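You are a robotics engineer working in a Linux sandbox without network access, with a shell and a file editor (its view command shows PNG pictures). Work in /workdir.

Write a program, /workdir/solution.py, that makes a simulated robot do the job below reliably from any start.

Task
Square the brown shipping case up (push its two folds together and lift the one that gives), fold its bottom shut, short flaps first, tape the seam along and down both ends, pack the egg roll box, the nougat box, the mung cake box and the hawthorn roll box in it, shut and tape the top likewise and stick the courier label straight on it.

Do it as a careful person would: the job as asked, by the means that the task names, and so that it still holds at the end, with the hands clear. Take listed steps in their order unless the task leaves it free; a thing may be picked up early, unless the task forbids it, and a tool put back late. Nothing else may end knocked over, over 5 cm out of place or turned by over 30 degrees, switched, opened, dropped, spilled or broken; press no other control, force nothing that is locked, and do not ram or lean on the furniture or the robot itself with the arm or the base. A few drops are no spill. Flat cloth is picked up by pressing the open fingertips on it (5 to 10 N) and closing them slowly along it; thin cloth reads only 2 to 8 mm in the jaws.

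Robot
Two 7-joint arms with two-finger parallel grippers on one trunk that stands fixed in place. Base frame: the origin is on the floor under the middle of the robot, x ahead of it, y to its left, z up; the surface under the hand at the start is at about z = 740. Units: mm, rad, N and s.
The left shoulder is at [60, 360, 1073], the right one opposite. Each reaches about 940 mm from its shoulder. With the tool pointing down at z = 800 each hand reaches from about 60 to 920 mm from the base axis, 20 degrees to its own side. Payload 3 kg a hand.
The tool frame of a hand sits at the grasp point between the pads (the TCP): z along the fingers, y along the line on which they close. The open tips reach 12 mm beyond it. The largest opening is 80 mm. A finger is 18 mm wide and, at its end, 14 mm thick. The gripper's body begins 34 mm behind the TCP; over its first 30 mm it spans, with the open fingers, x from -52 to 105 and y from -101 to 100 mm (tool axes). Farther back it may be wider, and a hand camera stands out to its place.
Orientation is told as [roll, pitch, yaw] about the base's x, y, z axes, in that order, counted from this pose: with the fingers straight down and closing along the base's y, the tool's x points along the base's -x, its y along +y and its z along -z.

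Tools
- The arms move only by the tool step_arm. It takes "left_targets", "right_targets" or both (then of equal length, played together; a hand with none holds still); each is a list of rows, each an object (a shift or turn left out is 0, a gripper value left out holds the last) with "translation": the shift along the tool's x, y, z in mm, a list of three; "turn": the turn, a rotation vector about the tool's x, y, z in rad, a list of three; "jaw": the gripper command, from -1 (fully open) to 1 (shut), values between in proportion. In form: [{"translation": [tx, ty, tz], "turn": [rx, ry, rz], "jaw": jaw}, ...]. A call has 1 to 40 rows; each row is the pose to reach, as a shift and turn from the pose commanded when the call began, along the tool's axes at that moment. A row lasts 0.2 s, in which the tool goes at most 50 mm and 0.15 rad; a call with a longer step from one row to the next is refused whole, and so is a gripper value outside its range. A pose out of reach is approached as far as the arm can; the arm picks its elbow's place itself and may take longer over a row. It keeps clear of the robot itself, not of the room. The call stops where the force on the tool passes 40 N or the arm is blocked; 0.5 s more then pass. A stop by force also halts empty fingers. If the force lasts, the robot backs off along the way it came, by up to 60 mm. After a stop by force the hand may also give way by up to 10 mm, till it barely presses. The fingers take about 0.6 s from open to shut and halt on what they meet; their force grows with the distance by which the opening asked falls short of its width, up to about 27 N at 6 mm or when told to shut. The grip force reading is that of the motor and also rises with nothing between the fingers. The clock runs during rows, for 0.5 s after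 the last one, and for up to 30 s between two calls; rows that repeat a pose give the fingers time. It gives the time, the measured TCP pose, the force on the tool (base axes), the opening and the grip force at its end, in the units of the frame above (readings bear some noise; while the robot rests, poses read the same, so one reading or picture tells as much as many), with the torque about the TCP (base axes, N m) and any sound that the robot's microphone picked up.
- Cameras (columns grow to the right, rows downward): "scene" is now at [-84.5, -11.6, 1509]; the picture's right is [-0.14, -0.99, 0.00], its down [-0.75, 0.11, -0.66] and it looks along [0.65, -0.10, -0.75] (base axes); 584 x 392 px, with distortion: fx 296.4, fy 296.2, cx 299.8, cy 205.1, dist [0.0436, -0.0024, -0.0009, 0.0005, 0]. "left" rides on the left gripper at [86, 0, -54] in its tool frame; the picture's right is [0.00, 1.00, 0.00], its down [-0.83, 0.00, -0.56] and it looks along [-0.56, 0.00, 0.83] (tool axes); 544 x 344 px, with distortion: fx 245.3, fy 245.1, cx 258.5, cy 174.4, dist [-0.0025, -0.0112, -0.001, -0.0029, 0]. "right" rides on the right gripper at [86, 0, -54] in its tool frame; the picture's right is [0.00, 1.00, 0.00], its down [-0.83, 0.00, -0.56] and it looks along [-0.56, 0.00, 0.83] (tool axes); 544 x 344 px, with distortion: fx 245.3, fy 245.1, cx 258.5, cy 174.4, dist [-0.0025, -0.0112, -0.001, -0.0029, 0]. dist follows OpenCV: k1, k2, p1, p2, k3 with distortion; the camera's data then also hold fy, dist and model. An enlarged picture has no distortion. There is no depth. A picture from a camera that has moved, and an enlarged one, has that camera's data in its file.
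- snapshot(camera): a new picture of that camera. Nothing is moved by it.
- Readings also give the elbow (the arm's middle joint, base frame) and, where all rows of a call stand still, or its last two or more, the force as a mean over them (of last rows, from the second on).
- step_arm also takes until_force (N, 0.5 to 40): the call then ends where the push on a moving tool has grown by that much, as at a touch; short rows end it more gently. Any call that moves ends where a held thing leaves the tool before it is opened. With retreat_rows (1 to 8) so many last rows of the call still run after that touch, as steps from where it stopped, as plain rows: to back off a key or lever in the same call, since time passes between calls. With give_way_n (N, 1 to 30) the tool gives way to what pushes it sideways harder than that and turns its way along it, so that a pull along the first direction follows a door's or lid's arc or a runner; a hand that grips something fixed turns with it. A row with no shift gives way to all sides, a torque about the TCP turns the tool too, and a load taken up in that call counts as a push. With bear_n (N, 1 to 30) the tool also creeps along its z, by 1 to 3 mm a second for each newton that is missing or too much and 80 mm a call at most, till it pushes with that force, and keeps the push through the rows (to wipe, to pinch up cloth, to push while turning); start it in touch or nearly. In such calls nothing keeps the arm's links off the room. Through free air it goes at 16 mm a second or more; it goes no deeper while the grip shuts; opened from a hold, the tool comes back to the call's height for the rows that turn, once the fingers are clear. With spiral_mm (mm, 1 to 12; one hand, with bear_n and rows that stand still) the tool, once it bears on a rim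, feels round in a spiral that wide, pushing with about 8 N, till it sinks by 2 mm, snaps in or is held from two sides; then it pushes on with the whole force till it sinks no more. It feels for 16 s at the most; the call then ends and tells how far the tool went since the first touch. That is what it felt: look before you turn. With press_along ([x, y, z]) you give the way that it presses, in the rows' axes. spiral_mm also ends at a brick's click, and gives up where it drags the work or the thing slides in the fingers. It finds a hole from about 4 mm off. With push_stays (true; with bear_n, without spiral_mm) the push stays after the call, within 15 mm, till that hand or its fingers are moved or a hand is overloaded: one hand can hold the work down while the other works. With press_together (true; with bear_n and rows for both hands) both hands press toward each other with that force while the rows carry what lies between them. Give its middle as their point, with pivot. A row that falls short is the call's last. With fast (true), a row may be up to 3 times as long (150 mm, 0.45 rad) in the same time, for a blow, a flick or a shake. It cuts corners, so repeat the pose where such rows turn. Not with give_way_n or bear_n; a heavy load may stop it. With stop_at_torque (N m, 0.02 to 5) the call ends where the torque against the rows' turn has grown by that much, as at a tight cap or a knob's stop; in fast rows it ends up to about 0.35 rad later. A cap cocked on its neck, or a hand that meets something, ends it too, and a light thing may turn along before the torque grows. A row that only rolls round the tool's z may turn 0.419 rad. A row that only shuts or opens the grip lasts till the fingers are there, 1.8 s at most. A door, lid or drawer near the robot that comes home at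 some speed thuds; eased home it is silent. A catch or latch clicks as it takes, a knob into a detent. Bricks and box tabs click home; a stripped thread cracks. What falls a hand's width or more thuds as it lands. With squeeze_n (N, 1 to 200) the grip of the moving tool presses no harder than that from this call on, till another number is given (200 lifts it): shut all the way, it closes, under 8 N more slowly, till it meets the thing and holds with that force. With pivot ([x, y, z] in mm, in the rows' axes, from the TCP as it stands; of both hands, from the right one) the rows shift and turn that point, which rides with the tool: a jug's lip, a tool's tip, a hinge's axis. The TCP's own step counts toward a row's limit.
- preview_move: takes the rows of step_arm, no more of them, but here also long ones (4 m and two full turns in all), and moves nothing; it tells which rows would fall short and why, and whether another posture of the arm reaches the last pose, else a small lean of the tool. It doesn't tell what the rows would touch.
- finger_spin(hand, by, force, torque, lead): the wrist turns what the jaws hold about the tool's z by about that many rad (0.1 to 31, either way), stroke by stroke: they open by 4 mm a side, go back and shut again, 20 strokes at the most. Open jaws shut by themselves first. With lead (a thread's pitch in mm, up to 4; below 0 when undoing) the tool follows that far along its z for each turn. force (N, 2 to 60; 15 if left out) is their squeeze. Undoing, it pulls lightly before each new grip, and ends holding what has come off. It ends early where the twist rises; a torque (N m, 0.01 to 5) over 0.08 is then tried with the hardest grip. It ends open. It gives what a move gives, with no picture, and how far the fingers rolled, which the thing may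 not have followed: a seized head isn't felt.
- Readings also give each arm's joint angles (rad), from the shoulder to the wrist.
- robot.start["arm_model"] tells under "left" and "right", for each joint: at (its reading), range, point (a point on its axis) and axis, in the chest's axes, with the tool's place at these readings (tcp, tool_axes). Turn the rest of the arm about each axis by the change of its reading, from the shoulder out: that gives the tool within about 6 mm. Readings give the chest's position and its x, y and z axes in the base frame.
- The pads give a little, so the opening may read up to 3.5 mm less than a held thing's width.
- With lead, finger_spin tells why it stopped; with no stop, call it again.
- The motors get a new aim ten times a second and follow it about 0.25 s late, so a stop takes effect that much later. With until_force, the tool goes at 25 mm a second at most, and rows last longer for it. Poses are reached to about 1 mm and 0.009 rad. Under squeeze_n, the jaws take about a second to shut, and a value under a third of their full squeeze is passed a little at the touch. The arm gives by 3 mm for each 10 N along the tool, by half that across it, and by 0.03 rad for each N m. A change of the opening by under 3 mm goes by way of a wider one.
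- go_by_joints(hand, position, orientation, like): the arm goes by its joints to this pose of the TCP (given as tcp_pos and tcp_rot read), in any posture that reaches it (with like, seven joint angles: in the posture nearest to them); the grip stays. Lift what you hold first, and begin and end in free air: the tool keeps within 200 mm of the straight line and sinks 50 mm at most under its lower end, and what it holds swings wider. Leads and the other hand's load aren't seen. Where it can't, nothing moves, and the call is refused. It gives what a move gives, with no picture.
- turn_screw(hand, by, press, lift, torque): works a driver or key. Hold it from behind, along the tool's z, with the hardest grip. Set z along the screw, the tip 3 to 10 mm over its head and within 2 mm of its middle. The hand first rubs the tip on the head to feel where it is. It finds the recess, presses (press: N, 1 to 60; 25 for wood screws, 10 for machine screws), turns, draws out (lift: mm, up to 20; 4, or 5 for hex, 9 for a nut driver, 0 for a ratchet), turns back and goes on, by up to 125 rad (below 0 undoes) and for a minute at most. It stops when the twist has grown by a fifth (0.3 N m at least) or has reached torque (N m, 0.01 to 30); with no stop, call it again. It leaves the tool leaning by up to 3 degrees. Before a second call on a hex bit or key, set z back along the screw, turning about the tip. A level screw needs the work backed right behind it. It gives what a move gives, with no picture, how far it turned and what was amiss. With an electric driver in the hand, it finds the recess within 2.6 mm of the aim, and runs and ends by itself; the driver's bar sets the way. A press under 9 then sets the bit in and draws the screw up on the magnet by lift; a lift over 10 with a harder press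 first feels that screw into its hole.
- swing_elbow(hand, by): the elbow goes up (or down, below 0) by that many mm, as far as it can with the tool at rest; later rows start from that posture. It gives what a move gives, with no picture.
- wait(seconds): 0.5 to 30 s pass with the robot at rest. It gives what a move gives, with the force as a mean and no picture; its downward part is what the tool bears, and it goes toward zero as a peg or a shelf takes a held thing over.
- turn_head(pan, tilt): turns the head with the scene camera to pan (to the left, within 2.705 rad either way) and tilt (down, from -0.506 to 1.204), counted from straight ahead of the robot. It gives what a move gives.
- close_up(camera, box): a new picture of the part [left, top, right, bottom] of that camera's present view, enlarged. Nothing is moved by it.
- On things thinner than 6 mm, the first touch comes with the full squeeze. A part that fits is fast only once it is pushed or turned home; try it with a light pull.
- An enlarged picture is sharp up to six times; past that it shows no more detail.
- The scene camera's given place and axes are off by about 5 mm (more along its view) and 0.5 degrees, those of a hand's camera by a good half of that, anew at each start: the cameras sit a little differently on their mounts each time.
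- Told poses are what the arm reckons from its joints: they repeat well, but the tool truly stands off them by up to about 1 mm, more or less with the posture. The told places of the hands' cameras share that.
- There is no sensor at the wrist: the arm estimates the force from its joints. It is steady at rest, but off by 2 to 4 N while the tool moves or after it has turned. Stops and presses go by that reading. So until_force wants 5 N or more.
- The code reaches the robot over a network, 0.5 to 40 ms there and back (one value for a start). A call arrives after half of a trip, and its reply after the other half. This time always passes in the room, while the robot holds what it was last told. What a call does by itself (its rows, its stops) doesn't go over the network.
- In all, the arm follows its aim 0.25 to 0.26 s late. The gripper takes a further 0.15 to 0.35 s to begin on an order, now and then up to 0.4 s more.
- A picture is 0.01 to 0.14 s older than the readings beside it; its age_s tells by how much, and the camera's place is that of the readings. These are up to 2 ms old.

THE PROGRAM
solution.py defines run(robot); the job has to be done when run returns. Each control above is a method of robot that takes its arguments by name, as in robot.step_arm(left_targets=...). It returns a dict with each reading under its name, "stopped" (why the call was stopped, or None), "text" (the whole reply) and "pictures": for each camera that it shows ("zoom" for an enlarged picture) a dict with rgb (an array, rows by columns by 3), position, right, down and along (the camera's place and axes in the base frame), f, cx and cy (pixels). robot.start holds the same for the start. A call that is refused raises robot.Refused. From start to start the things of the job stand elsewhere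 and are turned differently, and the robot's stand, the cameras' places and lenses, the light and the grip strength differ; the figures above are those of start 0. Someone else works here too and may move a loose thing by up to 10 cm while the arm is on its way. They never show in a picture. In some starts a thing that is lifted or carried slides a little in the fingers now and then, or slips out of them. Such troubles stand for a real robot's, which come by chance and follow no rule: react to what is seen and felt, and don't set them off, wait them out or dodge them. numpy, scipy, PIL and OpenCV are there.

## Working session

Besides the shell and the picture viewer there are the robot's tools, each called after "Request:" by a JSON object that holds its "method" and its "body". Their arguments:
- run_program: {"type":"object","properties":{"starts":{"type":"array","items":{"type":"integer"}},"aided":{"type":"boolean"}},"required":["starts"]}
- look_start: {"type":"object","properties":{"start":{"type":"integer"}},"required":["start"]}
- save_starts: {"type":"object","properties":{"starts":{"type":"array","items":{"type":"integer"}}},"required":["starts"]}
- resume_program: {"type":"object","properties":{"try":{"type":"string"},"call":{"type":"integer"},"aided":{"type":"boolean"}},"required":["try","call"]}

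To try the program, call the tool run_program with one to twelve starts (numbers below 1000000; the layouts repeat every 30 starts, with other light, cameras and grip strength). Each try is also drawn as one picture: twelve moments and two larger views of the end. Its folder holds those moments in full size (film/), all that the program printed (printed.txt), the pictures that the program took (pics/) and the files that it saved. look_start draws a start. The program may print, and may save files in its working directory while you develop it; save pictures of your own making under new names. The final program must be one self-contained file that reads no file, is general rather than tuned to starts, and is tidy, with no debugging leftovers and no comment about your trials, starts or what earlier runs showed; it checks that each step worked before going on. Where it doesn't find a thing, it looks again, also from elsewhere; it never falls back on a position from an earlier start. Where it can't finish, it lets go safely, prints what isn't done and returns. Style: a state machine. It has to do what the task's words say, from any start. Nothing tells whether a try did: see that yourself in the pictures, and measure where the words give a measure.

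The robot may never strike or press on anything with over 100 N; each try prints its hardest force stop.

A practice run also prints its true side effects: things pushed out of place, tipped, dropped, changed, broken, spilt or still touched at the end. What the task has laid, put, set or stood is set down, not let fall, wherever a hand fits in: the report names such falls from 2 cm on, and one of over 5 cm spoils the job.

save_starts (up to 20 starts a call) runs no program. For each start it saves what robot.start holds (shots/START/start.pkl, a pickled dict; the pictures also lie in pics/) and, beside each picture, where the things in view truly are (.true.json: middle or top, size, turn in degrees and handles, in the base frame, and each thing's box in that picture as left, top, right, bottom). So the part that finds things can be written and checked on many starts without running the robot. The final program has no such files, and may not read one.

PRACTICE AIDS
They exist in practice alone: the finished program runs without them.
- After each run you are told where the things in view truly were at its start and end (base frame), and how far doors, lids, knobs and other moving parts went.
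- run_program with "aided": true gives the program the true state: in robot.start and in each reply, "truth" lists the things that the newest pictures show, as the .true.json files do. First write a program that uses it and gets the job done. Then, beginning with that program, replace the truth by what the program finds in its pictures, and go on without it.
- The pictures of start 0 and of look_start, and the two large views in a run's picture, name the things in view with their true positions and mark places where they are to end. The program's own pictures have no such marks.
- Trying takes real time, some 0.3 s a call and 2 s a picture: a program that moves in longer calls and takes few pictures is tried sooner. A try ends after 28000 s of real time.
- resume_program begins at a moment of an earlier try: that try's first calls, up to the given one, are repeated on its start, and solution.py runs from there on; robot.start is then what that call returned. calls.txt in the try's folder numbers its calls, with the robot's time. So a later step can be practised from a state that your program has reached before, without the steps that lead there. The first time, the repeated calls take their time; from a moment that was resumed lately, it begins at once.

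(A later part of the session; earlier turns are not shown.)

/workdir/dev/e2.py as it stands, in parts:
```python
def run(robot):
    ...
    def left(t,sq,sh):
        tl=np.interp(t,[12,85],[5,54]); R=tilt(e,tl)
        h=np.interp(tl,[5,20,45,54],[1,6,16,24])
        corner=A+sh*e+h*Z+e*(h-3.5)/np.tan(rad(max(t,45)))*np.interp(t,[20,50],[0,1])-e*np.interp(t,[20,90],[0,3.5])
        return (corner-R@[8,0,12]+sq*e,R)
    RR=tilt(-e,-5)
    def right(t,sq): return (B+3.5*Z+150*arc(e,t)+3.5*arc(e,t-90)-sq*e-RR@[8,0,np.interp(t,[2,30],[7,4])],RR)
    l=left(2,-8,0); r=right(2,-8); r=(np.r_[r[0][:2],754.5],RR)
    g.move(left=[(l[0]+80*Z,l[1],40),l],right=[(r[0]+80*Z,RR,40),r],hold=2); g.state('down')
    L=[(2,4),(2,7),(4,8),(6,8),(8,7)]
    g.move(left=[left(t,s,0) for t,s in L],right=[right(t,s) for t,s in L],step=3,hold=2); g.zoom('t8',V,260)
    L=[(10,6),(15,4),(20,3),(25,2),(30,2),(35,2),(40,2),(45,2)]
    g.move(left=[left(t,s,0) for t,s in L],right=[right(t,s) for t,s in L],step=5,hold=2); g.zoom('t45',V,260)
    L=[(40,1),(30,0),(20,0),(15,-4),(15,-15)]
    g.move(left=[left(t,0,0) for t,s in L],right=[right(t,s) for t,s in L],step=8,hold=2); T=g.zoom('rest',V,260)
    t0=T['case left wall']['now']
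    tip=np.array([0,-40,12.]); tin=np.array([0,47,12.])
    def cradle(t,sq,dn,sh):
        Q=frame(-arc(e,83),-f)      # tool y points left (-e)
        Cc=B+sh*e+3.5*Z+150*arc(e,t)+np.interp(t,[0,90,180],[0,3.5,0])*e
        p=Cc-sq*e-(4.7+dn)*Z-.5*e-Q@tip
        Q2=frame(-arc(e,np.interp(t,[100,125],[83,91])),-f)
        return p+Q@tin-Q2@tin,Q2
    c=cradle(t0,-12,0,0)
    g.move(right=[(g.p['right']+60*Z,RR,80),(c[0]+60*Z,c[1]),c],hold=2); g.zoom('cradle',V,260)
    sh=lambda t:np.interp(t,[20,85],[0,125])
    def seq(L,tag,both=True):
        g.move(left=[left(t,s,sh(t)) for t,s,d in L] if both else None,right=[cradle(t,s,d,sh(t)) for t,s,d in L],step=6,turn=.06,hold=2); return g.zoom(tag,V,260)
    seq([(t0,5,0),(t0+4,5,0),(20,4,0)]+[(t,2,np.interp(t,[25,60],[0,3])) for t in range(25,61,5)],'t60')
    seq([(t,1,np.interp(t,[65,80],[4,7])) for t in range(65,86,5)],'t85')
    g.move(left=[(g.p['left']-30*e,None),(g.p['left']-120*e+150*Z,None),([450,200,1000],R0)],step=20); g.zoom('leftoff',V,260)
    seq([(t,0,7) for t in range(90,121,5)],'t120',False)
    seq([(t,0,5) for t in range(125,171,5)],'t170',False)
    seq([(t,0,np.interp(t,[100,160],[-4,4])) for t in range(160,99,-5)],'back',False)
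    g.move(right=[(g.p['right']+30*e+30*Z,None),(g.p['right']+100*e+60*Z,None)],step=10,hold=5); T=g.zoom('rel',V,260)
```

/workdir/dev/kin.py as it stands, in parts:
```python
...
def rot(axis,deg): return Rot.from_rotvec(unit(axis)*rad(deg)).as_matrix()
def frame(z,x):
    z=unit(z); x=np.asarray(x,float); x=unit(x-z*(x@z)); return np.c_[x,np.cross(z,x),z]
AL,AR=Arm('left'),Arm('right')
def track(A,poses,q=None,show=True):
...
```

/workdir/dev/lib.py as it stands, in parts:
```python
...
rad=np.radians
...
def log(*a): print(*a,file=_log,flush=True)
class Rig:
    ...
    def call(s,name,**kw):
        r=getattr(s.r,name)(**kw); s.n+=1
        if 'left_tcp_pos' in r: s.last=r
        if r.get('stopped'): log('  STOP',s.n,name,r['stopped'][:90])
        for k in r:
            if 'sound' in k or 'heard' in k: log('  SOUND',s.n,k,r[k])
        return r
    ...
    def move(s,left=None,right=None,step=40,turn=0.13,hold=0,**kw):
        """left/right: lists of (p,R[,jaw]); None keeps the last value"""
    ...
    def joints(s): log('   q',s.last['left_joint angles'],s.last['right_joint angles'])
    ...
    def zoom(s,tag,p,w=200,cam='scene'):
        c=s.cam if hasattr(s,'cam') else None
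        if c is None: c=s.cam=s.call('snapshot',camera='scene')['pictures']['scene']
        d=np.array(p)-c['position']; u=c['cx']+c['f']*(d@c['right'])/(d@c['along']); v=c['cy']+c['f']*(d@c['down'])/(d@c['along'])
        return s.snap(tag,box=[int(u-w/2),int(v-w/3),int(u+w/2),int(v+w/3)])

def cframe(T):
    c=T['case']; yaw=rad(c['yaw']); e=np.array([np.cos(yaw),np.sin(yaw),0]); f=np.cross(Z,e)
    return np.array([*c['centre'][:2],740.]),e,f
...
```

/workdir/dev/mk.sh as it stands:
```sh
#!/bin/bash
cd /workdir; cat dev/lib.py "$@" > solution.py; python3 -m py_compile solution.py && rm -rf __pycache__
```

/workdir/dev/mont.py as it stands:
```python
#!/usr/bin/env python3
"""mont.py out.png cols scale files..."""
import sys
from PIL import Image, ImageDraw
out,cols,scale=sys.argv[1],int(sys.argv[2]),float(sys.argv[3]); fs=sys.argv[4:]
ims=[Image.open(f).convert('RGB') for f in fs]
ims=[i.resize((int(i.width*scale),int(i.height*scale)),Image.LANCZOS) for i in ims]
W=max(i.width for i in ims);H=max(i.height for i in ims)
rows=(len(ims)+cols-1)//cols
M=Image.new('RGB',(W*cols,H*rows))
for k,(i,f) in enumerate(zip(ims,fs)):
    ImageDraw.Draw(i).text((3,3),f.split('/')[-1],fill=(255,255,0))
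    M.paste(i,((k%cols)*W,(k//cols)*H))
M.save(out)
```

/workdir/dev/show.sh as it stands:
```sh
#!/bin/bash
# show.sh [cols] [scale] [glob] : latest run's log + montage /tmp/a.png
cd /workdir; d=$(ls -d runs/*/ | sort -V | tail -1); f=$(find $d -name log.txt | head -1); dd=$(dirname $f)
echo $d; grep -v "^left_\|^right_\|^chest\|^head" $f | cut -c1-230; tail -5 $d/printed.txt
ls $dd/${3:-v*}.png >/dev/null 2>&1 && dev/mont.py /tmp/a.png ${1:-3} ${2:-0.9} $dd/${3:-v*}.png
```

Request:
{"method": "resume_program", "body": {"try": "008_start0", "call": 5, "aided": true}}

```text
start 0: the program ran to its end; ended at 69 s after 26 calls; force stops 3, the hardest at 40 N; side effects: none; picture: runs/019_start0/film.png
truly, at the start (base frame, mm): brown shipping case middle [445.0, -214.0, 742.0], turned -74.0 degrees; egg roll box middle [613.0, 237.0, 767.0], turned -82.0 degrees; brown shipping case inside top [402.0, -226.0, 818.0], turned -74.0 degrees; nougat box middle [530.0, 229.0, 763.0], turned -87.0 degrees; mung cake box middle [624.0, 119.0, 765.0], turned -88.0 degrees; hawthorn roll box middle [541.0, 111.0, 766.0], turned -83.0 degrees; courier label middle [695.0, -169.0, 815.0], turned -65.0 degrees; brown shipping case back wall middle [485.0, -358.0, 751.0], turned to 178.0 degrees (shut 90.0, open 0.0); brown shipping case back top flap middle [571.0, -334.0, 751.0], turned to 0.0 degrees (shut 90.0, open 0.0); brown shipping case back bottom flap middle [399.0, -382.0, 751.0], turned to 0.0 degrees (shut 90.0, open 0.0); green order tray middle [577.0, 174.0, 746.0], turned -175.0 degrees; brown shipping case front top flap middle [530.0, -190.0, 742.0], turned to 0.0 degrees (shut 90.0, open 0.0); brown shipping case left wall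 middle [435.0, -180.0, 748.0], turned to 2.0 degrees (shut 90.0, open 0.0); brown shipping case front bottom flap middle [359.0, -237.0, 742.0], turned to 0.0 degrees (shut 90.0, open 0.0); brown shipping case left top flap middle [517.0, -157.0, 748.0], turned to 0.0 degrees (shut 90.0, open 0.0); brown shipping case left bottom flap middle [354.0, -202.0, 748.0], turned to 0.0 degrees (shut 90.0, open 0.0)
truly, at the end (base frame, mm): brown shipping case middle [471.0, -158.0, 742.0], turned -89.0 degrees; egg roll box middle [613.0, 237.0, 767.0], turned -82.0 degrees; brown shipping case inside top [426.0, -159.0, 818.0], turned -89.0 degrees; nougat box middle [530.0, 229.0, 763.0], turned -87.0 degrees; mung cake box middle [624.0, 119.0, 765.0], turned -88.0 degrees; hawthorn roll box middle [541.0, 111.0, 766.0], turned -83.0 degrees; courier label middle [695.0, -169.0, 815.0], turned -65.0 degrees; brown shipping case right wall middle [474.0, -343.0, 754.0], turned to 9.0 degrees (shut 90.0, open 0.0); brown shipping case back wall middle [473.0, -306.0, 769.0], turned to 171.0 degrees (shut 90.0, open 0.0); brown shipping case right bottom flap middle [389.0, -344.0, 754.0], turned to -0.0 degrees (shut 90.0, open 0.0); brown shipping case right top flap middle [559.0, -341.0, 754.0], turned to -0.0 degrees (shut 90.0, open 0.0); brown shipping case back bottom flap middle [384.0, -308.0, 769.0], turned to 0.0 degrees (shut 90.0, open 0.0); brown shipping case back top flap middle [562.0, -305.0, 769.0], turned to 0.0 degrees (shut 90.0, open 0.0); green order tray middle [577.0, 174.0, 746.0], turned -175.0 degrees; red tape gun middle [473.0, -618.0, 769.0], turned -21.0 degrees; brown shipping case front bottom flap middle [382.0, -160.0, 742.0], turned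 to 0.1 degrees (shut 90.0, open 0.0)
truly, parts that move: brown shipping case back wall turns from 90 (shut) to 0 (open) degrees: 178 at the start, 136.8 to 178 on the way, 171 at the end; brown shipping case back top flap turns from 90 (shut) to 0 (open) degrees: 0 at the start, 0 to 0 on the way, 0 at the end; brown shipping case back bottom flap turns from 90 (shut) to 0 (open) degrees: 0 at the start, 0 to 0 on the way, 0 at the end; brown shipping case front top flap turns from 90 (shut) to 0 (open) degrees: 0 at the start, 0 to 0.1 on the way, 0.1 at the end; brown shipping case left wall turns from 90 (shut) to 0 (open) degrees: 2 at the start, 2 to 43.2 on the way, 9 at the end; brown shipping case front bottom flap turns from 90 (shut) to 0 (open) degrees: 0 at the start, 0 to 0.1 on the way, 0.1 at the end; brown shipping case left top flap turns from 90 (shut) to 0 (open) degrees: 0 at the start, 0 to 0 on the way, 0 at the end; brown shipping case left bottom flap turns from 90 (shut) to 0 (open) degrees: 0 at the start, 0 to 0 on the way, 0 at the end
```

```bash
cd /workdir; dev/show.sh 4 0.7
```

```text
runs/019_start0/
#2 s L [ 530.6  118.2 1034.3] F[ 0.5 -0.2  0.1] g79.9 R [ 470.9 -215.   961.9] F[ 1.7 -1.7 -1.7] g79.9
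     case [468.0, -145.0, 742.0] -89.0 0 bBf=0 btf=0 bw=178 fBf=0 ftf=0 lBf=0 ltf=0 lw=2
#3 down L [464.6 -16.  753.5] F[-2.2 -1.1  6.8] g39.8 R [ 471.7 -418.2  754.1] F[ 5.3  2.8 -3.1] g40.0
  STOP 4 step_arm stopped in row 3 (left hand): the force on the tool passed its limit at 40 N (the readings
#5 t8 L [465.5 -18.2 753.4] F[-1.1 -1.2  4.9] g39.9 R [ 472.1 -415.   753.3] F[ 4.4  2.7 -3.4] g40.0
     case [469.0, -144.0, 742.0] -89.0 0 bBf=0 btf=0 bw=178 fBf=0 ftf=0 lBf=0 ltf=0 lw=2
#7 t45 L [467.6 -19.2 755.3] F[-1.8 13.8  3.3] g40.0 R [ 472.4 -372.2  855.4] F[  3.5 -12.    5.4] g40.0
     case [470.0, -142.0, 745.0] -89.0 2 bBf=0 btf=0 bw=137 fBf=0 ftf=0 lBf=0 ltf=0 lw=43 rBf=-0
#9 rest L [465.9 -23.7 753.7] F[-0.8  1.7  5.8] g40.0 R [ 472.3 -422.4  785.3] F[ 4.6  1.9 -3.3] g40.0
     case [469.0, -144.0, 742.0] -89.0 0 bBf=0 btf=0 bw=166 fBf=0 ftf=0 lBf=0 ltf=0 lw=14 rBf=-0
#11 cradle L [466.3 -23.6 753.7] F[-1.  -0.4  7.1] g39.9 R [ 471.6 -373.1  791.5] F[ 2.1 -1.  -0.1] g79.9
     case [469.0, -144.0, 742.0] -89.0 0 bBf=0 btf=0 bw=166 fBf=0 ftf=0 lBf=0 ltf=0 lw=14 rBf=-0
  STOP 12 step_arm stopped in row 11 (left hand): the force on the tool passed its limit at 40 N (the reading
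#13 t60 L [466.4 -32.4 754.5] F[-3.6  0.7  4.9] g39.9 R [ 471.4 -362.1  821.8] F[ 1.3 -2.3 -0.9] g79.9
     case [469.0, -154.0, 743.0] -89.0 0 bBf=0 btf=0 bw=154 fBf=0 ftf=0 lBf=0 ltf=0 lw=26 rBf=-0
  STOP 14 step_arm stopped in row 4 (left hand): the force on the tool passed its limit at 40 N (the readings
#15 t85 L [467.9 -42.8 754.7] F[-1.5  0.8  3.8] g40.0 R [ 472.4 -366.3  836.5] F[ 2.2 -2.7 -1.1] g79.9
     case [471.0, -165.0, 744.0] -89.0 1 bBf=0 btf=0 bw=148 fBf=0 ftf=0 lBf=0 ltf=0 lw=32 rBf=-0
#17 leftoff L [ 449.2  199.4 1000.3] F[-0.3 -1.3  0.9] g40.0 R [ 472.3 -366.   836.2] F[ 1.3 -2.  -1.7] g79.9
     case [471.0, -159.0, 742.0] -89.0 0 bBf=0 btf=0 bw=168 fBf=0 ftf=0 lBf=0 lw=12 rBf=-0
#19 t120 L [ 449.5  199.5 1000.3] F[1.5 0.  1.3] g40.0 R [ 469.7 -265.6  882.8] F[ 0.8 -0.5 -1.2] g79.9
     case [471.0, -159.0, 742.0] -89.0 0 bBf=0 btf=0 bw=168 fBf=0 ftf=0 lBf=0 ltf=0 lw=12 rBf=-0
#21 t170 L [ 449.5  199.5 1000.3] F[ 1.9 -0.5  0.9] g40.0 R [ 468.9 -190.7  783.2] F[ 2.  -1.1 -1.1] g79.9
     case [471.0, -158.0, 742.0] -89.0 0 bBf=0 btf=0 bw=171 fBf=0 ftf=0 lBf=0 ltf=0 lw=9 rBf=-0
#24 back L [ 449.5  199.5 1000.3] F[ 0.9 -1.6  0.1] g40.0 R [ 470.9 -316.9  907.1] F[ 1.8 -0.3 -1.2] g79.9
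     case [471.0, -158.0, 742.0] -89.0 0 bBf=0 btf=0 bw=171 fBf=0 ftf=0 lBf=0 ltf=0 lw=9 rBf=-0
#26 rel L [ 449.5  199.5 1000.3] F[ 1.1 -1.3  1.1] g40.0 R [ 472.6 -416.7  966.9] F[ 2.  -1.7 -2.1] g79.9
     case [471.0, -158.0, 742.0] -89.0 0 bBf=0 btf=0 bw=171 fBf=0 ftf=0 lw=9 rBf=-0
```

View /tmp/a.png

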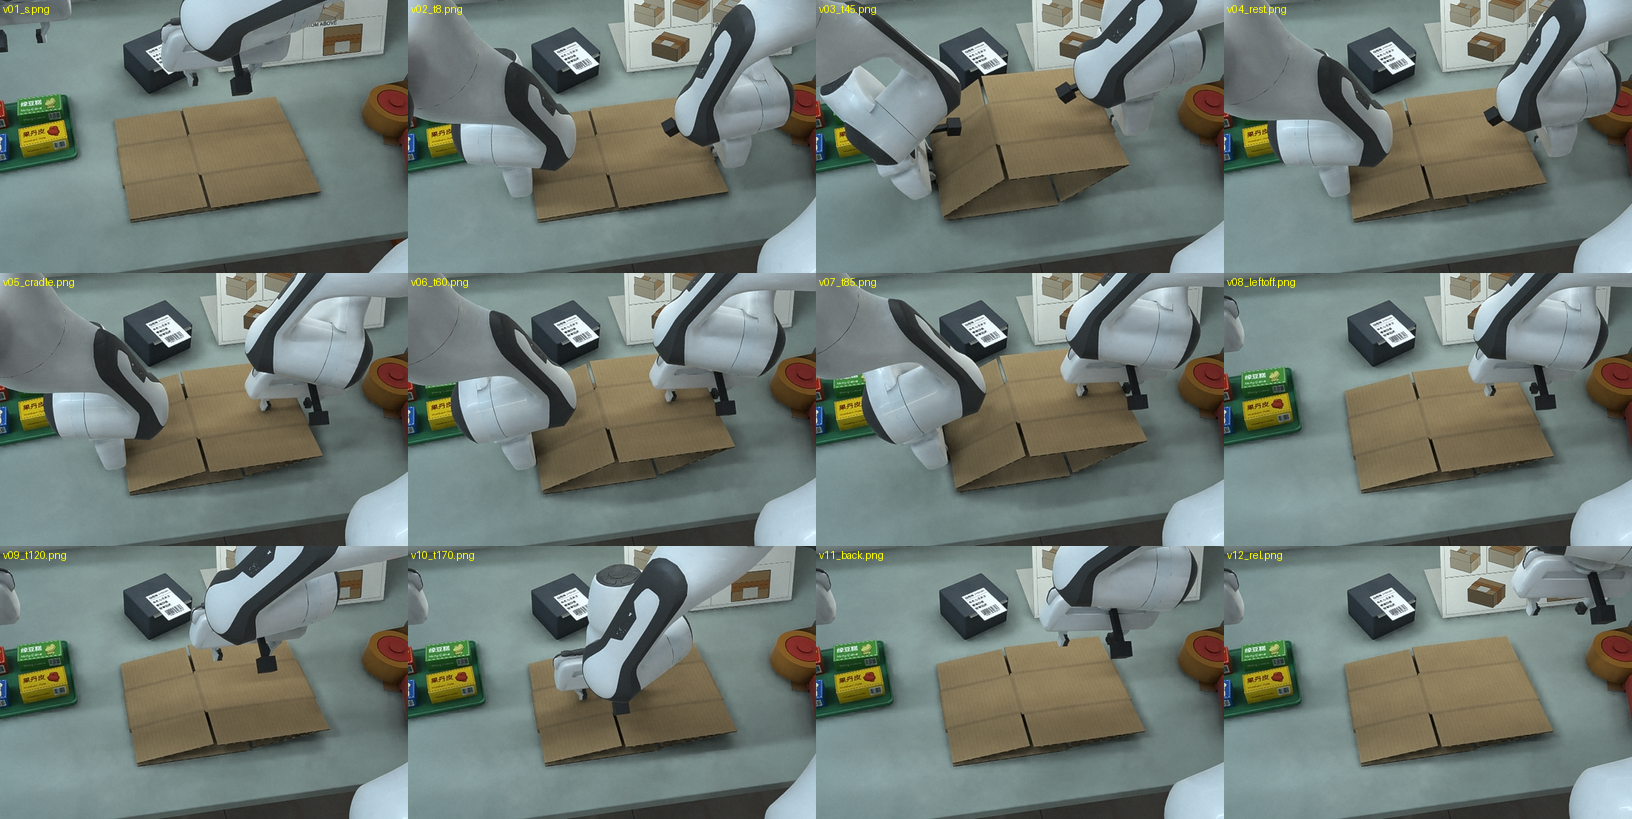

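```bash
cd /workdir; python3 - <<'E'
s=open('dev/e2.py').read()
s=s.replace("tl=np.interp(t,[12,85],[5,54])","tl=np.interp(t,[12,85],[0,54])").replace("h=np.interp(tl,[5,20,45,54],[1,6,16,24])","h=np.interp(tl,[0,20,45,54],[2.3,8.5,16,24])")
s=s.replace("(2,4),(2,7),(4,8),(6,8),(8,7)","(2,3),(2,5),(4,6),(6,6),(8,5)").replace("(10,6),(15,4),(20,3),(25,2),(30,2),(35,2),(40,2),(45,2)","(10,4),(15,3),(20,2),(25,1),(30,1),(35,1),(40,1),(45,1)")
s=s.replace("seq([(t0,5,0),(t0+4,5,0),(20,4,0)]+[(t,2,","seq([(t0,3,0),(t0+4,3,0),(20,2,0)]+[(t,1,")
open('dev/e2.py','w').write(s)
E
dev/mk.sh dev/e2.py
```

```text
(no output)
```

Request:
{"method": "resume_program", "body": {"try": "008_start0", "call": 5, "aided": true}}

```text
start 0: the program ran to its end; ended at 61 s after 25 calls; force stops 2, the hardest at 51 N; side effects: none; picture: runs/020_start0/film.png
truly, at the start (base frame, mm): brown shipping case middle [445.0, -214.0, 742.0], turned -74.0 degrees; egg roll box middle [613.0, 237.0, 767.0], turned -82.0 degrees; brown shipping case inside top [402.0, -226.0, 818.0], turned -74.0 degrees; nougat box middle [530.0, 229.0, 763.0], turned -87.0 degrees; mung cake box middle [624.0, 119.0, 765.0], turned -88.0 degrees; hawthorn roll box middle [541.0, 111.0, 766.0], turned -83.0 degrees; courier label middle [695.0, -169.0, 815.0], turned -65.0 degrees; brown shipping case back wall middle [485.0, -358.0, 751.0], turned to 178.0 degrees (shut 90.0, open 0.0); brown shipping case back top flap middle [571.0, -334.0, 751.0], turned to 0.0 degrees (shut 90.0, open 0.0); brown shipping case back bottom flap middle [399.0, -382.0, 751.0], turned to 0.0 degrees (shut 90.0, open 0.0); green order tray middle [577.0, 174.0, 746.0], turned -175.0 degrees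; brown shipping case front top flap middle [530.0, -190.0, 742.0], turned to 0.0 degrees (shut 90.0, open 0.0); brown shipping case left wall middle [435.0, -180.0, 748.0], turned to 2.0 degrees (shut 90.0, open 0.0); brown shipping case front bottom flap middle [359.0, -237.0, 742.0], turned to 0.0 degrees (shut 90.0, open 0.0); brown shipping case left top flap middle [517.0, -157.0, 748.0], turned to 0.0 degrees (shut 90.0, open 0.0); brown shipping case left bottom flap middle [354.0, -202.0, 748.0], turned to 0.0 degrees (shut 90.0, open 0.0)
truly, at the end (base frame, mm): brown shipping case middle [476.0, -247.0, 742.0], turned -88.0 degrees; egg roll box middle [613.0, 237.0, 767.0], turned -82.0 degrees; nougat box middle [530.0, 229.0, 763.0], turned -87.0 degrees; mung cake box middle [624.0, 119.0, 765.0], turned -88.0 degrees; hawthorn roll box middle [541.0, 111.0, 766.0], turned -83.0 degrees; courier label middle [695.0, -169.0, 815.0], turned -65.0 degrees; brown shipping case back wall middle [476.0, -254.0, 895.0], turned to 92.8 degrees (shut 90.0, open 0.0); brown shipping case back bottom flap middle [387.0, -258.0, 895.0], turned to 0.0 degrees (shut 90.0, open 0.0); brown shipping case back top flap middle [565.0, -251.0, 895.0], turned to 0.0 degrees (shut 90.0, open 0.0); brown shipping case right wall middle [480.0, -362.0, 819.0], turned to 87.2 degrees (shut 90.0, open 0.0); brown shipping case right bottom flap middle [396.0, -366.0, 818.0], turned to -0.0 degrees (shut 90.0, open 0.0); brown shipping case right top flap middle [565.0, -359.0, 818.0], turned to -0.0 degrees (shut 90.0, open 0.0); brown shipping case left wall middle [471.0, -139.0, 819.0], turned to 87.2 degrees (shut 90.0, open 0.0); brown shipping case front bottom flap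 middle [387.0, -251.0, 742.0], turned to 0.2 degrees (shut 90.0, open 0.0); brown shipping case front top flap middle [565.0, -243.0, 742.0], turned to 0.2 degrees (shut 90.0, open 0.0); brown shipping case left bottom flap middle [386.0, -142.0, 819.0], turned to 0.0 degrees (shut 90.0, open 0.0)
truly, parts that move: brown shipping case back wall turns from 90 (shut) to 0 (open) degrees: 178 at the start, 45 to 178 on the way, 92.8 at the end; brown shipping case back top flap turns from 90 (shut) to 0 (open) degrees: 0 at the start, 0 to 0 on the way, 0 at the end; brown shipping case back bottom flap turns from 90 (shut) to 0 (open) degrees: 0 at the start, 0 to 0 on the way, 0 at the end; brown shipping case front top flap turns from 90 (shut) to 0 (open) degrees: 0 at the start, 0 to 0.2 on the way, 0.2 at the end; brown shipping case left wall turns from 90 (shut) to 0 (open) degrees: 2 at the start, 2 to 135 on the way, 87.2 at the end; brown shipping case front bottom flap turns from 90 (shut) to 0 (open) degrees: 0 at the start, 0 to 0.2 on the way, 0.2 at the end; brown shipping case left top flap turns from 90 (shut) to 0 (open) degrees: 0 at the start, 0 to 0 on the way, 0 at the end; brown shipping case left bottom flap turns from 90 (shut) to 0 (open) degrees: 0 at the start, 0 to 0 on the way, 0 at the end
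```

```bash
cd /workdir; dev/show.sh 4 0.7
```

```text
runs/020_start0/
#2 s L [ 530.6  118.2 1034.3] F[ 0.5 -0.2  0.1] g79.9 R [ 470.9 -215.   961.9] F[ 1.7 -1.7 -1.7] g79.9
     case [468.0, -145.0, 742.0] -89.0 0 bBf=0 btf=0 bw=178 fBf=0 ftf=0 lBf=0 ltf=0 lw=2
#3 down L [464.9 -16.5 754.5] F[-0.9 -1.6  2.9] g40.0 R [ 471.9 -418.4  754.2] F[ 5.2  2.9 -3.5] g40.0
#5 t8 L [466.7 -23.8 754.4] F[-1.9 13.3  7.7] g40.0 R [ 472.  -409.8  767.9] F[  2.7 -12.5  -3.4] g40.0
     case [470.0, -142.0, 746.0] -89.0 2 bBf=0 btf=0 bw=178 fBf=0 ftf=0 lBf=0 ltf=0 lw=2
#7 t45 L [465.8 -21.  756.1] F[-2.4  9.4  1.5] g40.0 R [ 472.3 -370.8  854. ] F[ 3.4 -7.1  2.6] g40.0
     case [470.0, -144.0, 745.0] -89.0 2 bBf=0 btf=0 bw=134 fBf=0 ftf=0 lBf=0 ltf=0 lw=46 rBf=-0
#9 rest L [466.  -24.3 755.3] F[-0.8 -2.   3.5] g40.0 R [ 472.7 -421.   785. ] F[ 3.3  3.4 -3.1] g40.0
     case [469.0, -144.0, 742.0] -89.0 0 bBf=0 btf=0 bw=165 fBf=0 ftf=0 lBf=0 ltf=0 lw=15 rBf=-0
#11 cradle L [465.5 -24.4 755. ] F[-0.7 -1.2  4.1] g40.0 R [ 471.3 -371.8  795.2] F[ 1.8 -1.1 -1.5] g79.9
     case [469.0, -144.0, 742.0] -89.0 0 bBf=0 btf=0 bw=165 fBf=0 ftf=0 lBf=0 ltf=0 lw=15 rBf=-0
#13 t60 L [467.8 -95.9 757.2] F[-1.2 11.3  1.4] g40.0 R [ 473.3 -370.1  887. ] F[ 0.8 -9.7  9. ] g79.9
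     case [472.0, -220.0, 747.0] -89.0 3 bBf=0 btf=0 bw=118 fBf=0 lBf=0 ltf=0 lw=62 rBf=-0 rw=62
#15 t85 L [ 469.2 -134.9  760.6] F[ 1.  13.4 -1.1] g40.0 R [ 474.3 -356.9  908.2] F[ 0.3 -7.6 21.6] g79.9
     case [474.0, -259.0, 751.0] -89.0 5 bBf=0 btf=0 bw=94 fBf=0 lBf=0 ltf=0 lw=86 rBf=-0 rw=86
#17 leftoff L [ 449.8  200.2 1000.4] F[ 0.9 -1.6  0.9] g40.0 R [ 474.3 -357.1  905.4] F[ 0.8 -5.4 15.3] g79.9
     case [473.0, -252.0, 742.0] -88.0 0 bBf=0 btf=0 bw=102 fBf=0 ftf=0 lBf=0 lw=78 rBf=-0 rw=78
#19 t120 L [ 449.8  200.3 1000.4] F[ 1.4 -0.4  0.8] g40.0 R [ 470.5 -265.7  885.6] F[ 1.6 -0.5  3.9] g79.9
     case [473.0, -272.0, 742.0] -88.0 0 bBf=0 btf=0 bw=58 fBf=0 ftf=0 lBf=0 lw=122 rBf=-0 rw=122
  STOP 20 step_arm stopped in row 15 (right hand): the force on the tool passed its limit at 46 N (the readin
#21 t170 L [ 450.   201.2 1000.3] F[1.5 0.7 0.2] g40.0 R [ 472.9 -223.6  864.9] F[ 1.1 -1.1  2.4] g79.9
     case [476.0, -257.0, 742.0] -87.0 0 bBf=0 btf=0 bw=45 fBf=0 ftf=0 lw=135 rBf=-0 rtf=-0 rw=135
  STOP 22 step_arm stopped in row 5 (right hand): the force on the tool passed its limit at 51 N (the reading
#23 back L [ 449.7  200.8 1000.5] F[ 1.7 -0.4  1.3] g40.0 R [ 476.1 -217.7  864.7] F[ 2.1 -0.2  4. ] g79.9
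     case [478.0, -253.0, 742.0] -87.0 0 bBf=0 btf=0 bw=45 fBf=0 ftf=0 lw=135 rBf=-0 rtf=-0 rw=135
#25 rel L [ 449.8  200.4 1000.2] F[1.2 1.1 1.4] g40.0 R [ 477.4 -318.   924. ] F[ 2.2 -2.  -1.6] g79.9
     case [476.0, -247.0, 742.0] -88.0 0 bBf=0 btf=0 bw=93 fBf=0 ftf=0 lBf=0 lw=87 rBf=-0 rw=87
```

View /tmp/a.png

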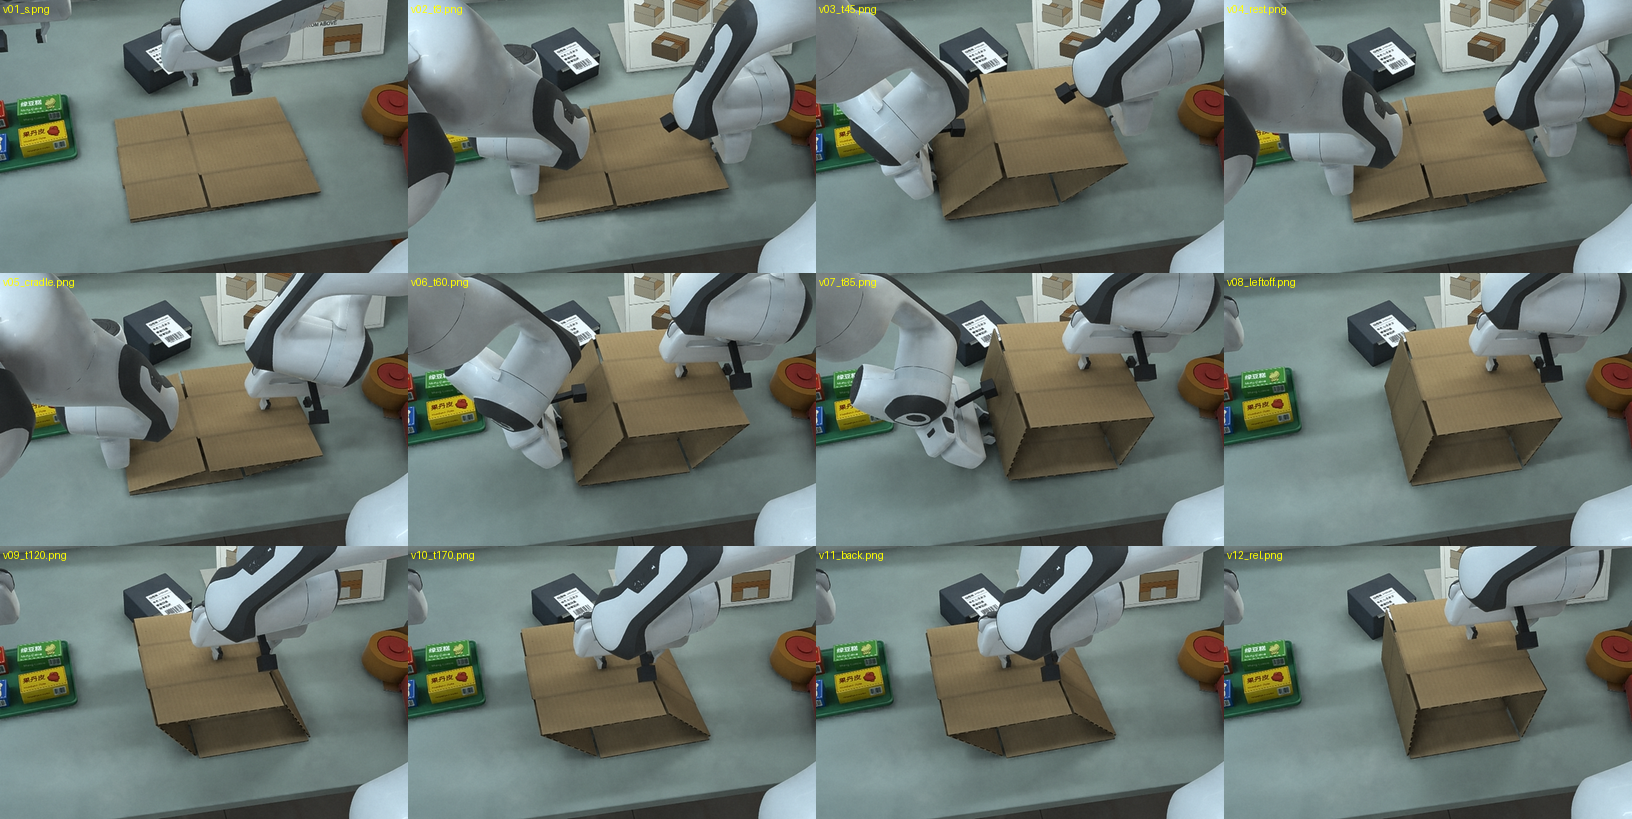

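```bash
cd /workdir; cp dev/e2.py dev/square_v1.py
cat runs/020_start0/calls.txt | tail -3; for d in runs/00[2-6]*; do echo $d; ls $d $d/pics | tr '\n' ' '; echo; done
```

```text
28 56.6 s close_up
29 60.9 s step_arm
30 61.0 s close_up
runs/002_start1
runs/002_start1: pics  runs/002_start1/pics: 000_left.json 000_left.png 000_right.json 000_right.png 000_scene.json 000_scene.png 
runs/003_start0
runs/003_start0: calls.txt film film.png pics printed.txt solution.py  runs/003_start0/pics: 000_left.json 000_left.png 000_right.json 000_right.png 000_scene.json 000_scene.png 003_scene.json 003_scene.png 004_zoom.json 004_zoom.png 005_zoom.json 005_zoom.png 006_zoom.json 006_zoom.png 007_zoom.json 007_zoom.png 
runs/004_start0
runs/004_start0: calls.txt film film.png pics printed.txt solution.py  runs/004_start0/pics: 000_left.json 000_left.png 000_right.json 000_right.png 000_scene.json 000_scene.png 003_zoom.json 003_zoom.png 004_zoom.json 004_zoom.png 005_zoom.json 005_zoom.png 006_zoom.json 006_zoom.png 007_zoom.json 007_zoom.png 008_zoom.json 008_zoom.png 011_zoom.json 011_zoom.png 013_zoom.json 013_zoom.png 016_zoom.json 016_zoom.png 018_zoom.json 018_zoom.png 
runs/005_start0
runs/005_start0: calls.txt film film.png pics printed.txt solution.py  runs/005_start0/pics: 000_left.json 000_left.png 000_right.json 000_right.png 000_scene.json 000_scene.png 003_zoom.json 003_zoom.png 006_zoom.json 006_zoom.png 008_zoom.json 008_zoom.png 011_zoom.json 011_zoom.png 013_zoom.json 013_zoom.png 
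runs/006_start0
runs/006_start0: calls.txt film film.png log.txt pics printed.txt solution.py v01_down.png v02_touch.png v03_t12.png v04_t30.png v05_t60.png v06_t90.png v07_rel.png v08_rel5.png  runs/006_start0/pics: 000_left.json 000_left.png 000_right.json 000_right.png 000_scene.json 000_scene.png 007_scene.json 007_scene.png 008_zoom.json 008_zoom.png 011_zoom.json 011_zoom.png 014_zoom.json 014_zoom.png 016_zoom.json 016_zoom.png 019_zoom.json 019_zoom.png 021_zoom.json 021_zoom.png 024_zoom.json 024_zoom.png 027_zoom.json 027_zoom.png 
```

```bash
cd /workdir; dev/mont.py /tmp/a.png 3 0.9 runs/005_start0/pics/*zoom.png runs/004_start0/pics/01[1368]_zoom.png
```

```text
(no output)
```

View /tmp/a.png

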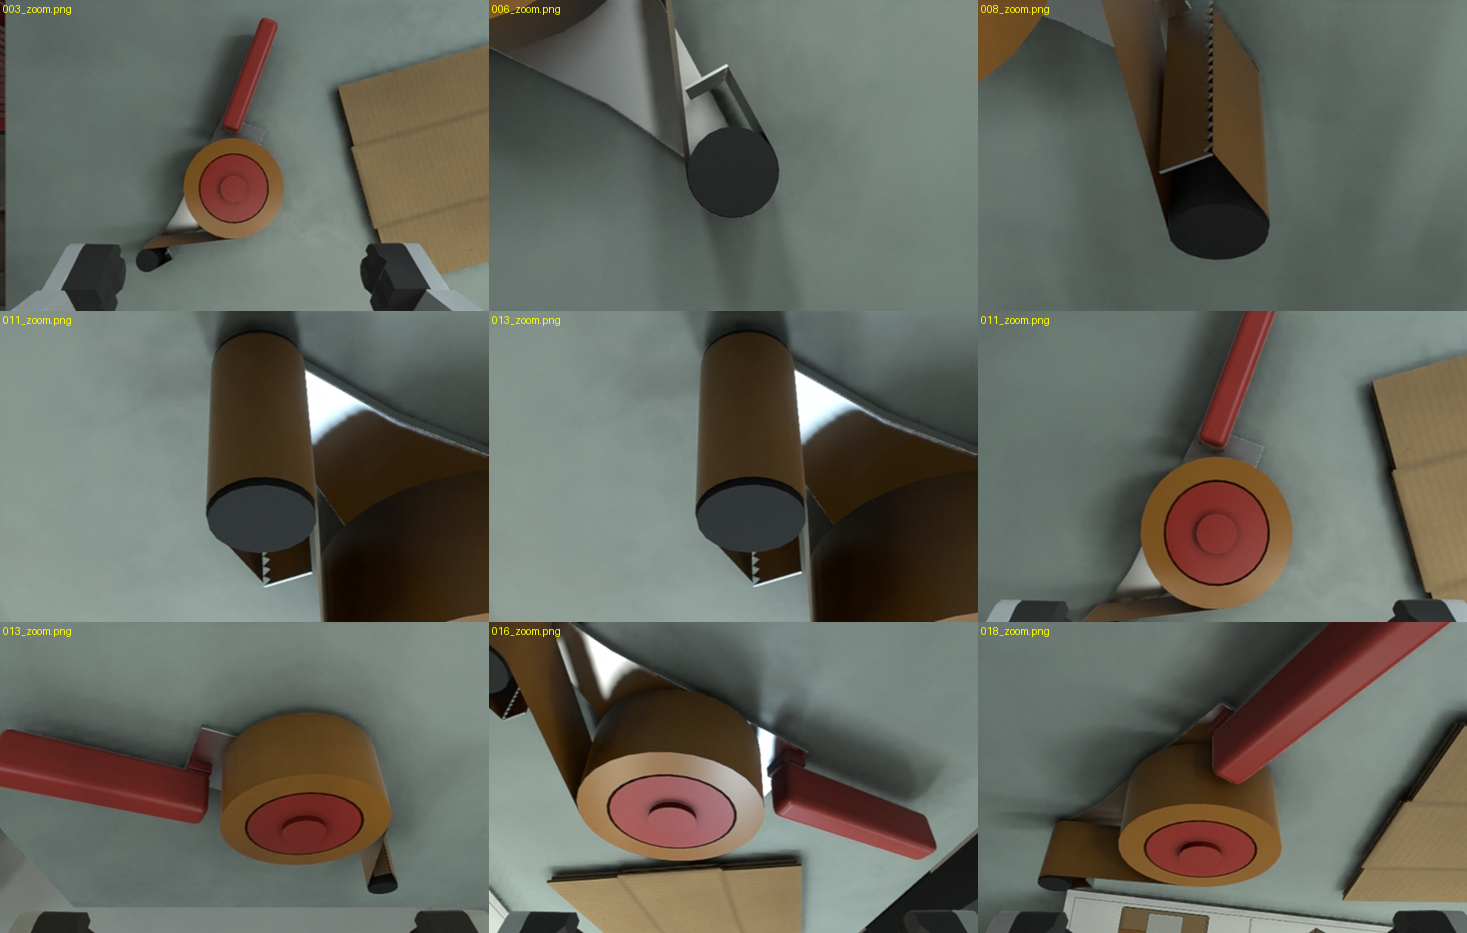

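```bash
cd /workdir/dev; cat > k1.py <<'E'
from kin import *
def gun(roller,d,lam):
    l=rad(lam); up=Z*np.cos(l)+d*np.sin(l); v=-d*np.cos(l)+Z*np.sin(l)
    return roller+180*up+32*v,frame(np.cross(d,Z),up)
for az in (-120,-135,-150,-165,-180):
  d=np.array([np.cos(rad(az)),np.sin(rad(az)),0])
  for H in (104,180):
    M=np.array([480,-170,740.+H]); print(az,H)
    W=[gun(M-126*d-55*Z,d,10),gun(M-113*d+12*Z,d,20),gun(M+113*d+12*Z,d,50),gun(M+126*d-55*Z,d,60)]
    q=track(AR,[([500,-400,1050],frame(-Z,-X))],show=False)[-1]
    track(AR,W,q)
E
python3 k1.py; cd ..; cat >> dev/lib.py <<'E'
def clampR(n,up,t): return frame(n*np.cos(rad(t))-up*np.sin(rad(t)),up)
E
cat > dev/e5.py <<'E'
def run(robot):
    g=Rig(robot); V=[470,-200,850]
    g.call('wait',seconds=20); T=g.zoom('s',V,300)
    O,e,f=cframe(T); th=T['case left wall']['now']
    M=O+78*Z+75*np.cos(rad(th))*e
    c=17*Z-26*f
    def hands(M,Q,half,gap=None):
        out={}
        for h,n in(('left',e),('right',-e)):
            R=Q@clampR(n,Z,22); out[h]=(M+Q@(c-n*half)-R@[8,0,12],R,gap)
        return out
    def mv(L,**kw):
        W=[hands(*a) for a in L]; return g.move(left=[w['left'] for w in W],right=[w['right'] for w in W],**kw)
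    I=np.eye(3)
    g.move(right=(g.p['right']+80*Z+100*e,None,22))
    mv([(M+150*Z,I,190,22),(M,I,135)]); g.joints()
    mv([(M,I,109)],step=5,hold=3); g.zoom('clamp',V,300)
    M1=np.array([490,-170,740+170.]); 
    mv([(M+30*Z,I,109)]+[(M+30*Z+(M1-M-30*Z)*min(1,a/45),rot(-e,a),109) for a in range(15,91,15)],step=20,turn=.1,hold=2); g.zoom('rolled',V,300); g.joints()
    M2=np.array([490,-170,740+126.]); Q=rot(-e,90)
    mv([(M2+5*Z,Q,109),(M2,Q,109)],step=10,hold=2); g.zoom('down',V,300)
    mv([(M2,Q,118),(M2,Q,150),(M2+150*Z,Q,220)],step=20); T=g.zoom('free',V,300)
    for n,t in T.items():
        if 'case' in n: log(n,t['centre'] if 'centre' in t else t['top'],t.get('pivot'),t.get('axis'),t.get('foot_top_z'))
E
dev/mk.sh dev/e5.py
```

```text
-120 104
ok  [0.08 0.89 0.21 1.37 0.88 2.1  0.6 ] m0.84 elbow [ 355. -320. 1208.] wrist [ 692. -217. 1035.]
ok  [-0.    0.69  0.23  1.54  0.87  2.16  0.42] m0.97 elbow [ 324. -342. 1265.] wrist [ 669. -256. 1099.]
ok  [-0.37  0.38  0.11  2.11  0.32  2.19 -0.64] m0.92 elbow [ 243. -421. 1336.] wrist [ 534. -490. 1082.]
ok  [-0.42  0.56  0.1   2.11  0.21  2.02 -0.9 ] m0.92 elbow [ 280. -449. 1298.] wrist [ 520. -515.  994.]
-120 180
ok  [0.08 0.77 0.2  1.39 0.95 2.17 0.68] m0.95 elbow [ 336. -322. 1244.] wrist [ 689. -222. 1105.]
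ok  [0.   0.59 0.21 1.53 0.96 2.24 0.52] m0.89 elbow [ 302. -342. 1292.] wrist [ 666. -261. 1169.]
ok  [-0.35  0.24  0.08  2.09  0.36  2.35 -0.6 ] m0.78 elbow [ 208. -407. 1360.] wrist [ 532. -494. 1157.]
ok  [-0.4   0.39  0.08  2.14  0.24  2.17 -0.88] m0.90 elbow [ 242. -431. 1335.] wrist [ 519. -516. 1069.]
-135 104
ok  [0.01 0.8  0.18 1.53 1.02 1.95 0.58] m0.93 elbow [ 343. -341. 1236.] wrist [ 673. -270. 1036.]
ok  [-0.05  0.59  0.19  1.72  1.02  2.    0.41] m1.12 elbow [ 303. -357. 1291.] wrist [ 641. -302. 1100.]
ok  [-0.35  0.19  0.01  2.41  0.51  2.05 -0.61] m0.63 elbow [ 193. -407. 1367.] wrist [ 448. -495. 1081.]
ok  [-0.39  0.4   0.    2.41  0.41  1.87 -0.92] m0.62 elbow [ 245. -436. 1331.] wrist [ 430. -512.  994.]
-135 180
ok  [0.02 0.67 0.16 1.56 1.09 2.01 0.67] m1.06 elbow [ 319. -341. 1271.] wrist [ 669. -274. 1106.]
ok  [-0.04  0.47  0.16  1.71  1.09  2.08  0.52] m1.05 elbow [ 276. -355. 1318.] wrist [ 637. -306. 1169.]
ok  [-0.32  0.02 -0.03  2.39  0.55  2.22 -0.52] m0.65 elbow [ 145. -391. 1387.] wrist [ 442. -501. 1155.]
ok  [-0.35  0.2  -0.05  2.45  0.43  2.03 -0.86] m0.59 elbow [ 192. -413. 1367.] wrist [ 427. -516. 1069.]
-150 104
ok  [-0.03  0.69  0.14  1.71  1.18  1.81  0.54] m1.04 elbow [ 325. -358. 1264.] wrist [ 643. -315. 1038.]
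ok  [-0.08  0.47  0.14  1.9   1.18  1.86  0.38] m1.14 elbow [ 276. -366. 1318.] wrist [ 603. -338. 1101.]
ok  [-0.32 -0.   -0.05  2.69  0.73  1.92 -0.58] m0.35 elbow [ 136. -389. 1389.] wrist [ 362. -477. 1080.]
ok  [-0.35  0.26 -0.07  2.7   0.64  1.73 -0.95] m0.34 elbow [ 210. -420. 1357.] wrist [ 346. -486.  994.]
-150 180
ok  [-0.02  0.55  0.11  1.74  1.22  1.87  0.64] m1.17 elbow [ 296. -355. 1299.] wrist [ 638. -318. 1108.]
ok  [-0.06  0.35  0.11  1.89  1.23  1.92  0.5 ] m1.14 elbow [ 244. -363. 1343.] wrist [ 597. -342. 1170.]
ok  [-0.29 -0.22 -0.11  2.69  0.76  2.08 -0.41] m0.35 elbow [  67. -371. 1399.] wrist [ 350. -484. 1151.]
ok  [-0.31 -0.01 -0.14  2.75  0.64  1.9  -0.81] m0.29 elbow [ 132. -395. 1390.] wrist [ 336. -492. 1068.]
-165 104
ok  [-0.07  0.58  0.1   1.9   1.34  1.68  0.48] m1.14 elbow [ 302. -368. 1292.] wrist [ 604. -351. 1041.]
ok  [-0.1   0.35  0.1   2.09  1.35  1.72  0.35] m0.95 elbow [ 245. -370. 1342.] wrist [ 558. -363. 1104.]
ok  [-0.27 -0.23 -0.06  2.97  1.01  1.78 -0.52] m0.07 elbow [  66. -367. 1399.] wrist [ 282. -437. 1079.]
ok  [-0.28  0.14 -0.08  2.95  0.96  1.61 -1.01] m0.09 elbow [ 180. -401. 1374.] wrist [ 274. -440.  995.]
-165 180
ok  [-0.04  0.43  0.06  1.93  1.38  1.73  0.6 ] m1.11 elbow [ 267. -364. 1325.] wrist [ 596. -353. 1111.]
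ok  [-0.07  0.21  0.06  2.08  1.38  1.76  0.48] m0.95 elbow [ 207. -365. 1364.] wrist [ 550. -366. 1172.]
ok  [-0.25 -0.54 -0.13  2.99  1.03  1.91 -0.25] m0.05 elbow [ -32. -347. 1386.] wrist [ 262. -443. 1144.]
ok  [-1.53 -0.58  1.24  2.99  1.07  2.22 -1.03] m0.05 elbow [ 132. -206. 1352.] wrist [ 275. -439. 1071.]
-180 104
ok  [-0.08  0.47  0.05  2.09  1.53  1.57  0.42] m0.95 elbow [ 275. -373. 1318.] wrist [ 557. -377. 1045.]
ok  [-0.09  0.23  0.05  2.27  1.53  1.58  0.3 ] m0.77 elbow [ 211. -369. 1363.] wrist [ 508. -377. 1106.]
BAD [-1.57 -0.6   1.43  2.98  1.45  2.25 -0.72] m0.06 elbow [ 141. -192. 1341.] wrist [ 285. -412. 1049.]
BAD [-1.89 -0.6   1.93  2.98  1.5   2.15 -1.31] m0.06 elbow [ 197. -193. 1318.] wrist [ 273. -391.  987.]
-180 180
ok  [-0.05  0.31  0.01  2.12  1.54  1.59  0.54] m0.92 elbow [ 234. -367. 1349.] wrist [ 548. -377. 1114.]
ok  [-0.05  0.07  0.01  2.27  1.54  1.6   0.45] m0.77 elbow [ 166. -364. 1382.] wrist [ 498. -377. 1173.]
BAD [-1.51 -1.21  1.14  2.92  1.46  2.86 -0.51] m0.12 elbow [ 118.  -73. 1217.] wrist [ 289. -421. 1154.]
BAD [-1.72 -1.23  1.69  2.92  1.38  2.86 -1.27] m0.12 elbow [ 186.  -75. 1170.] wrist [ 298. -424. 1031.]
```

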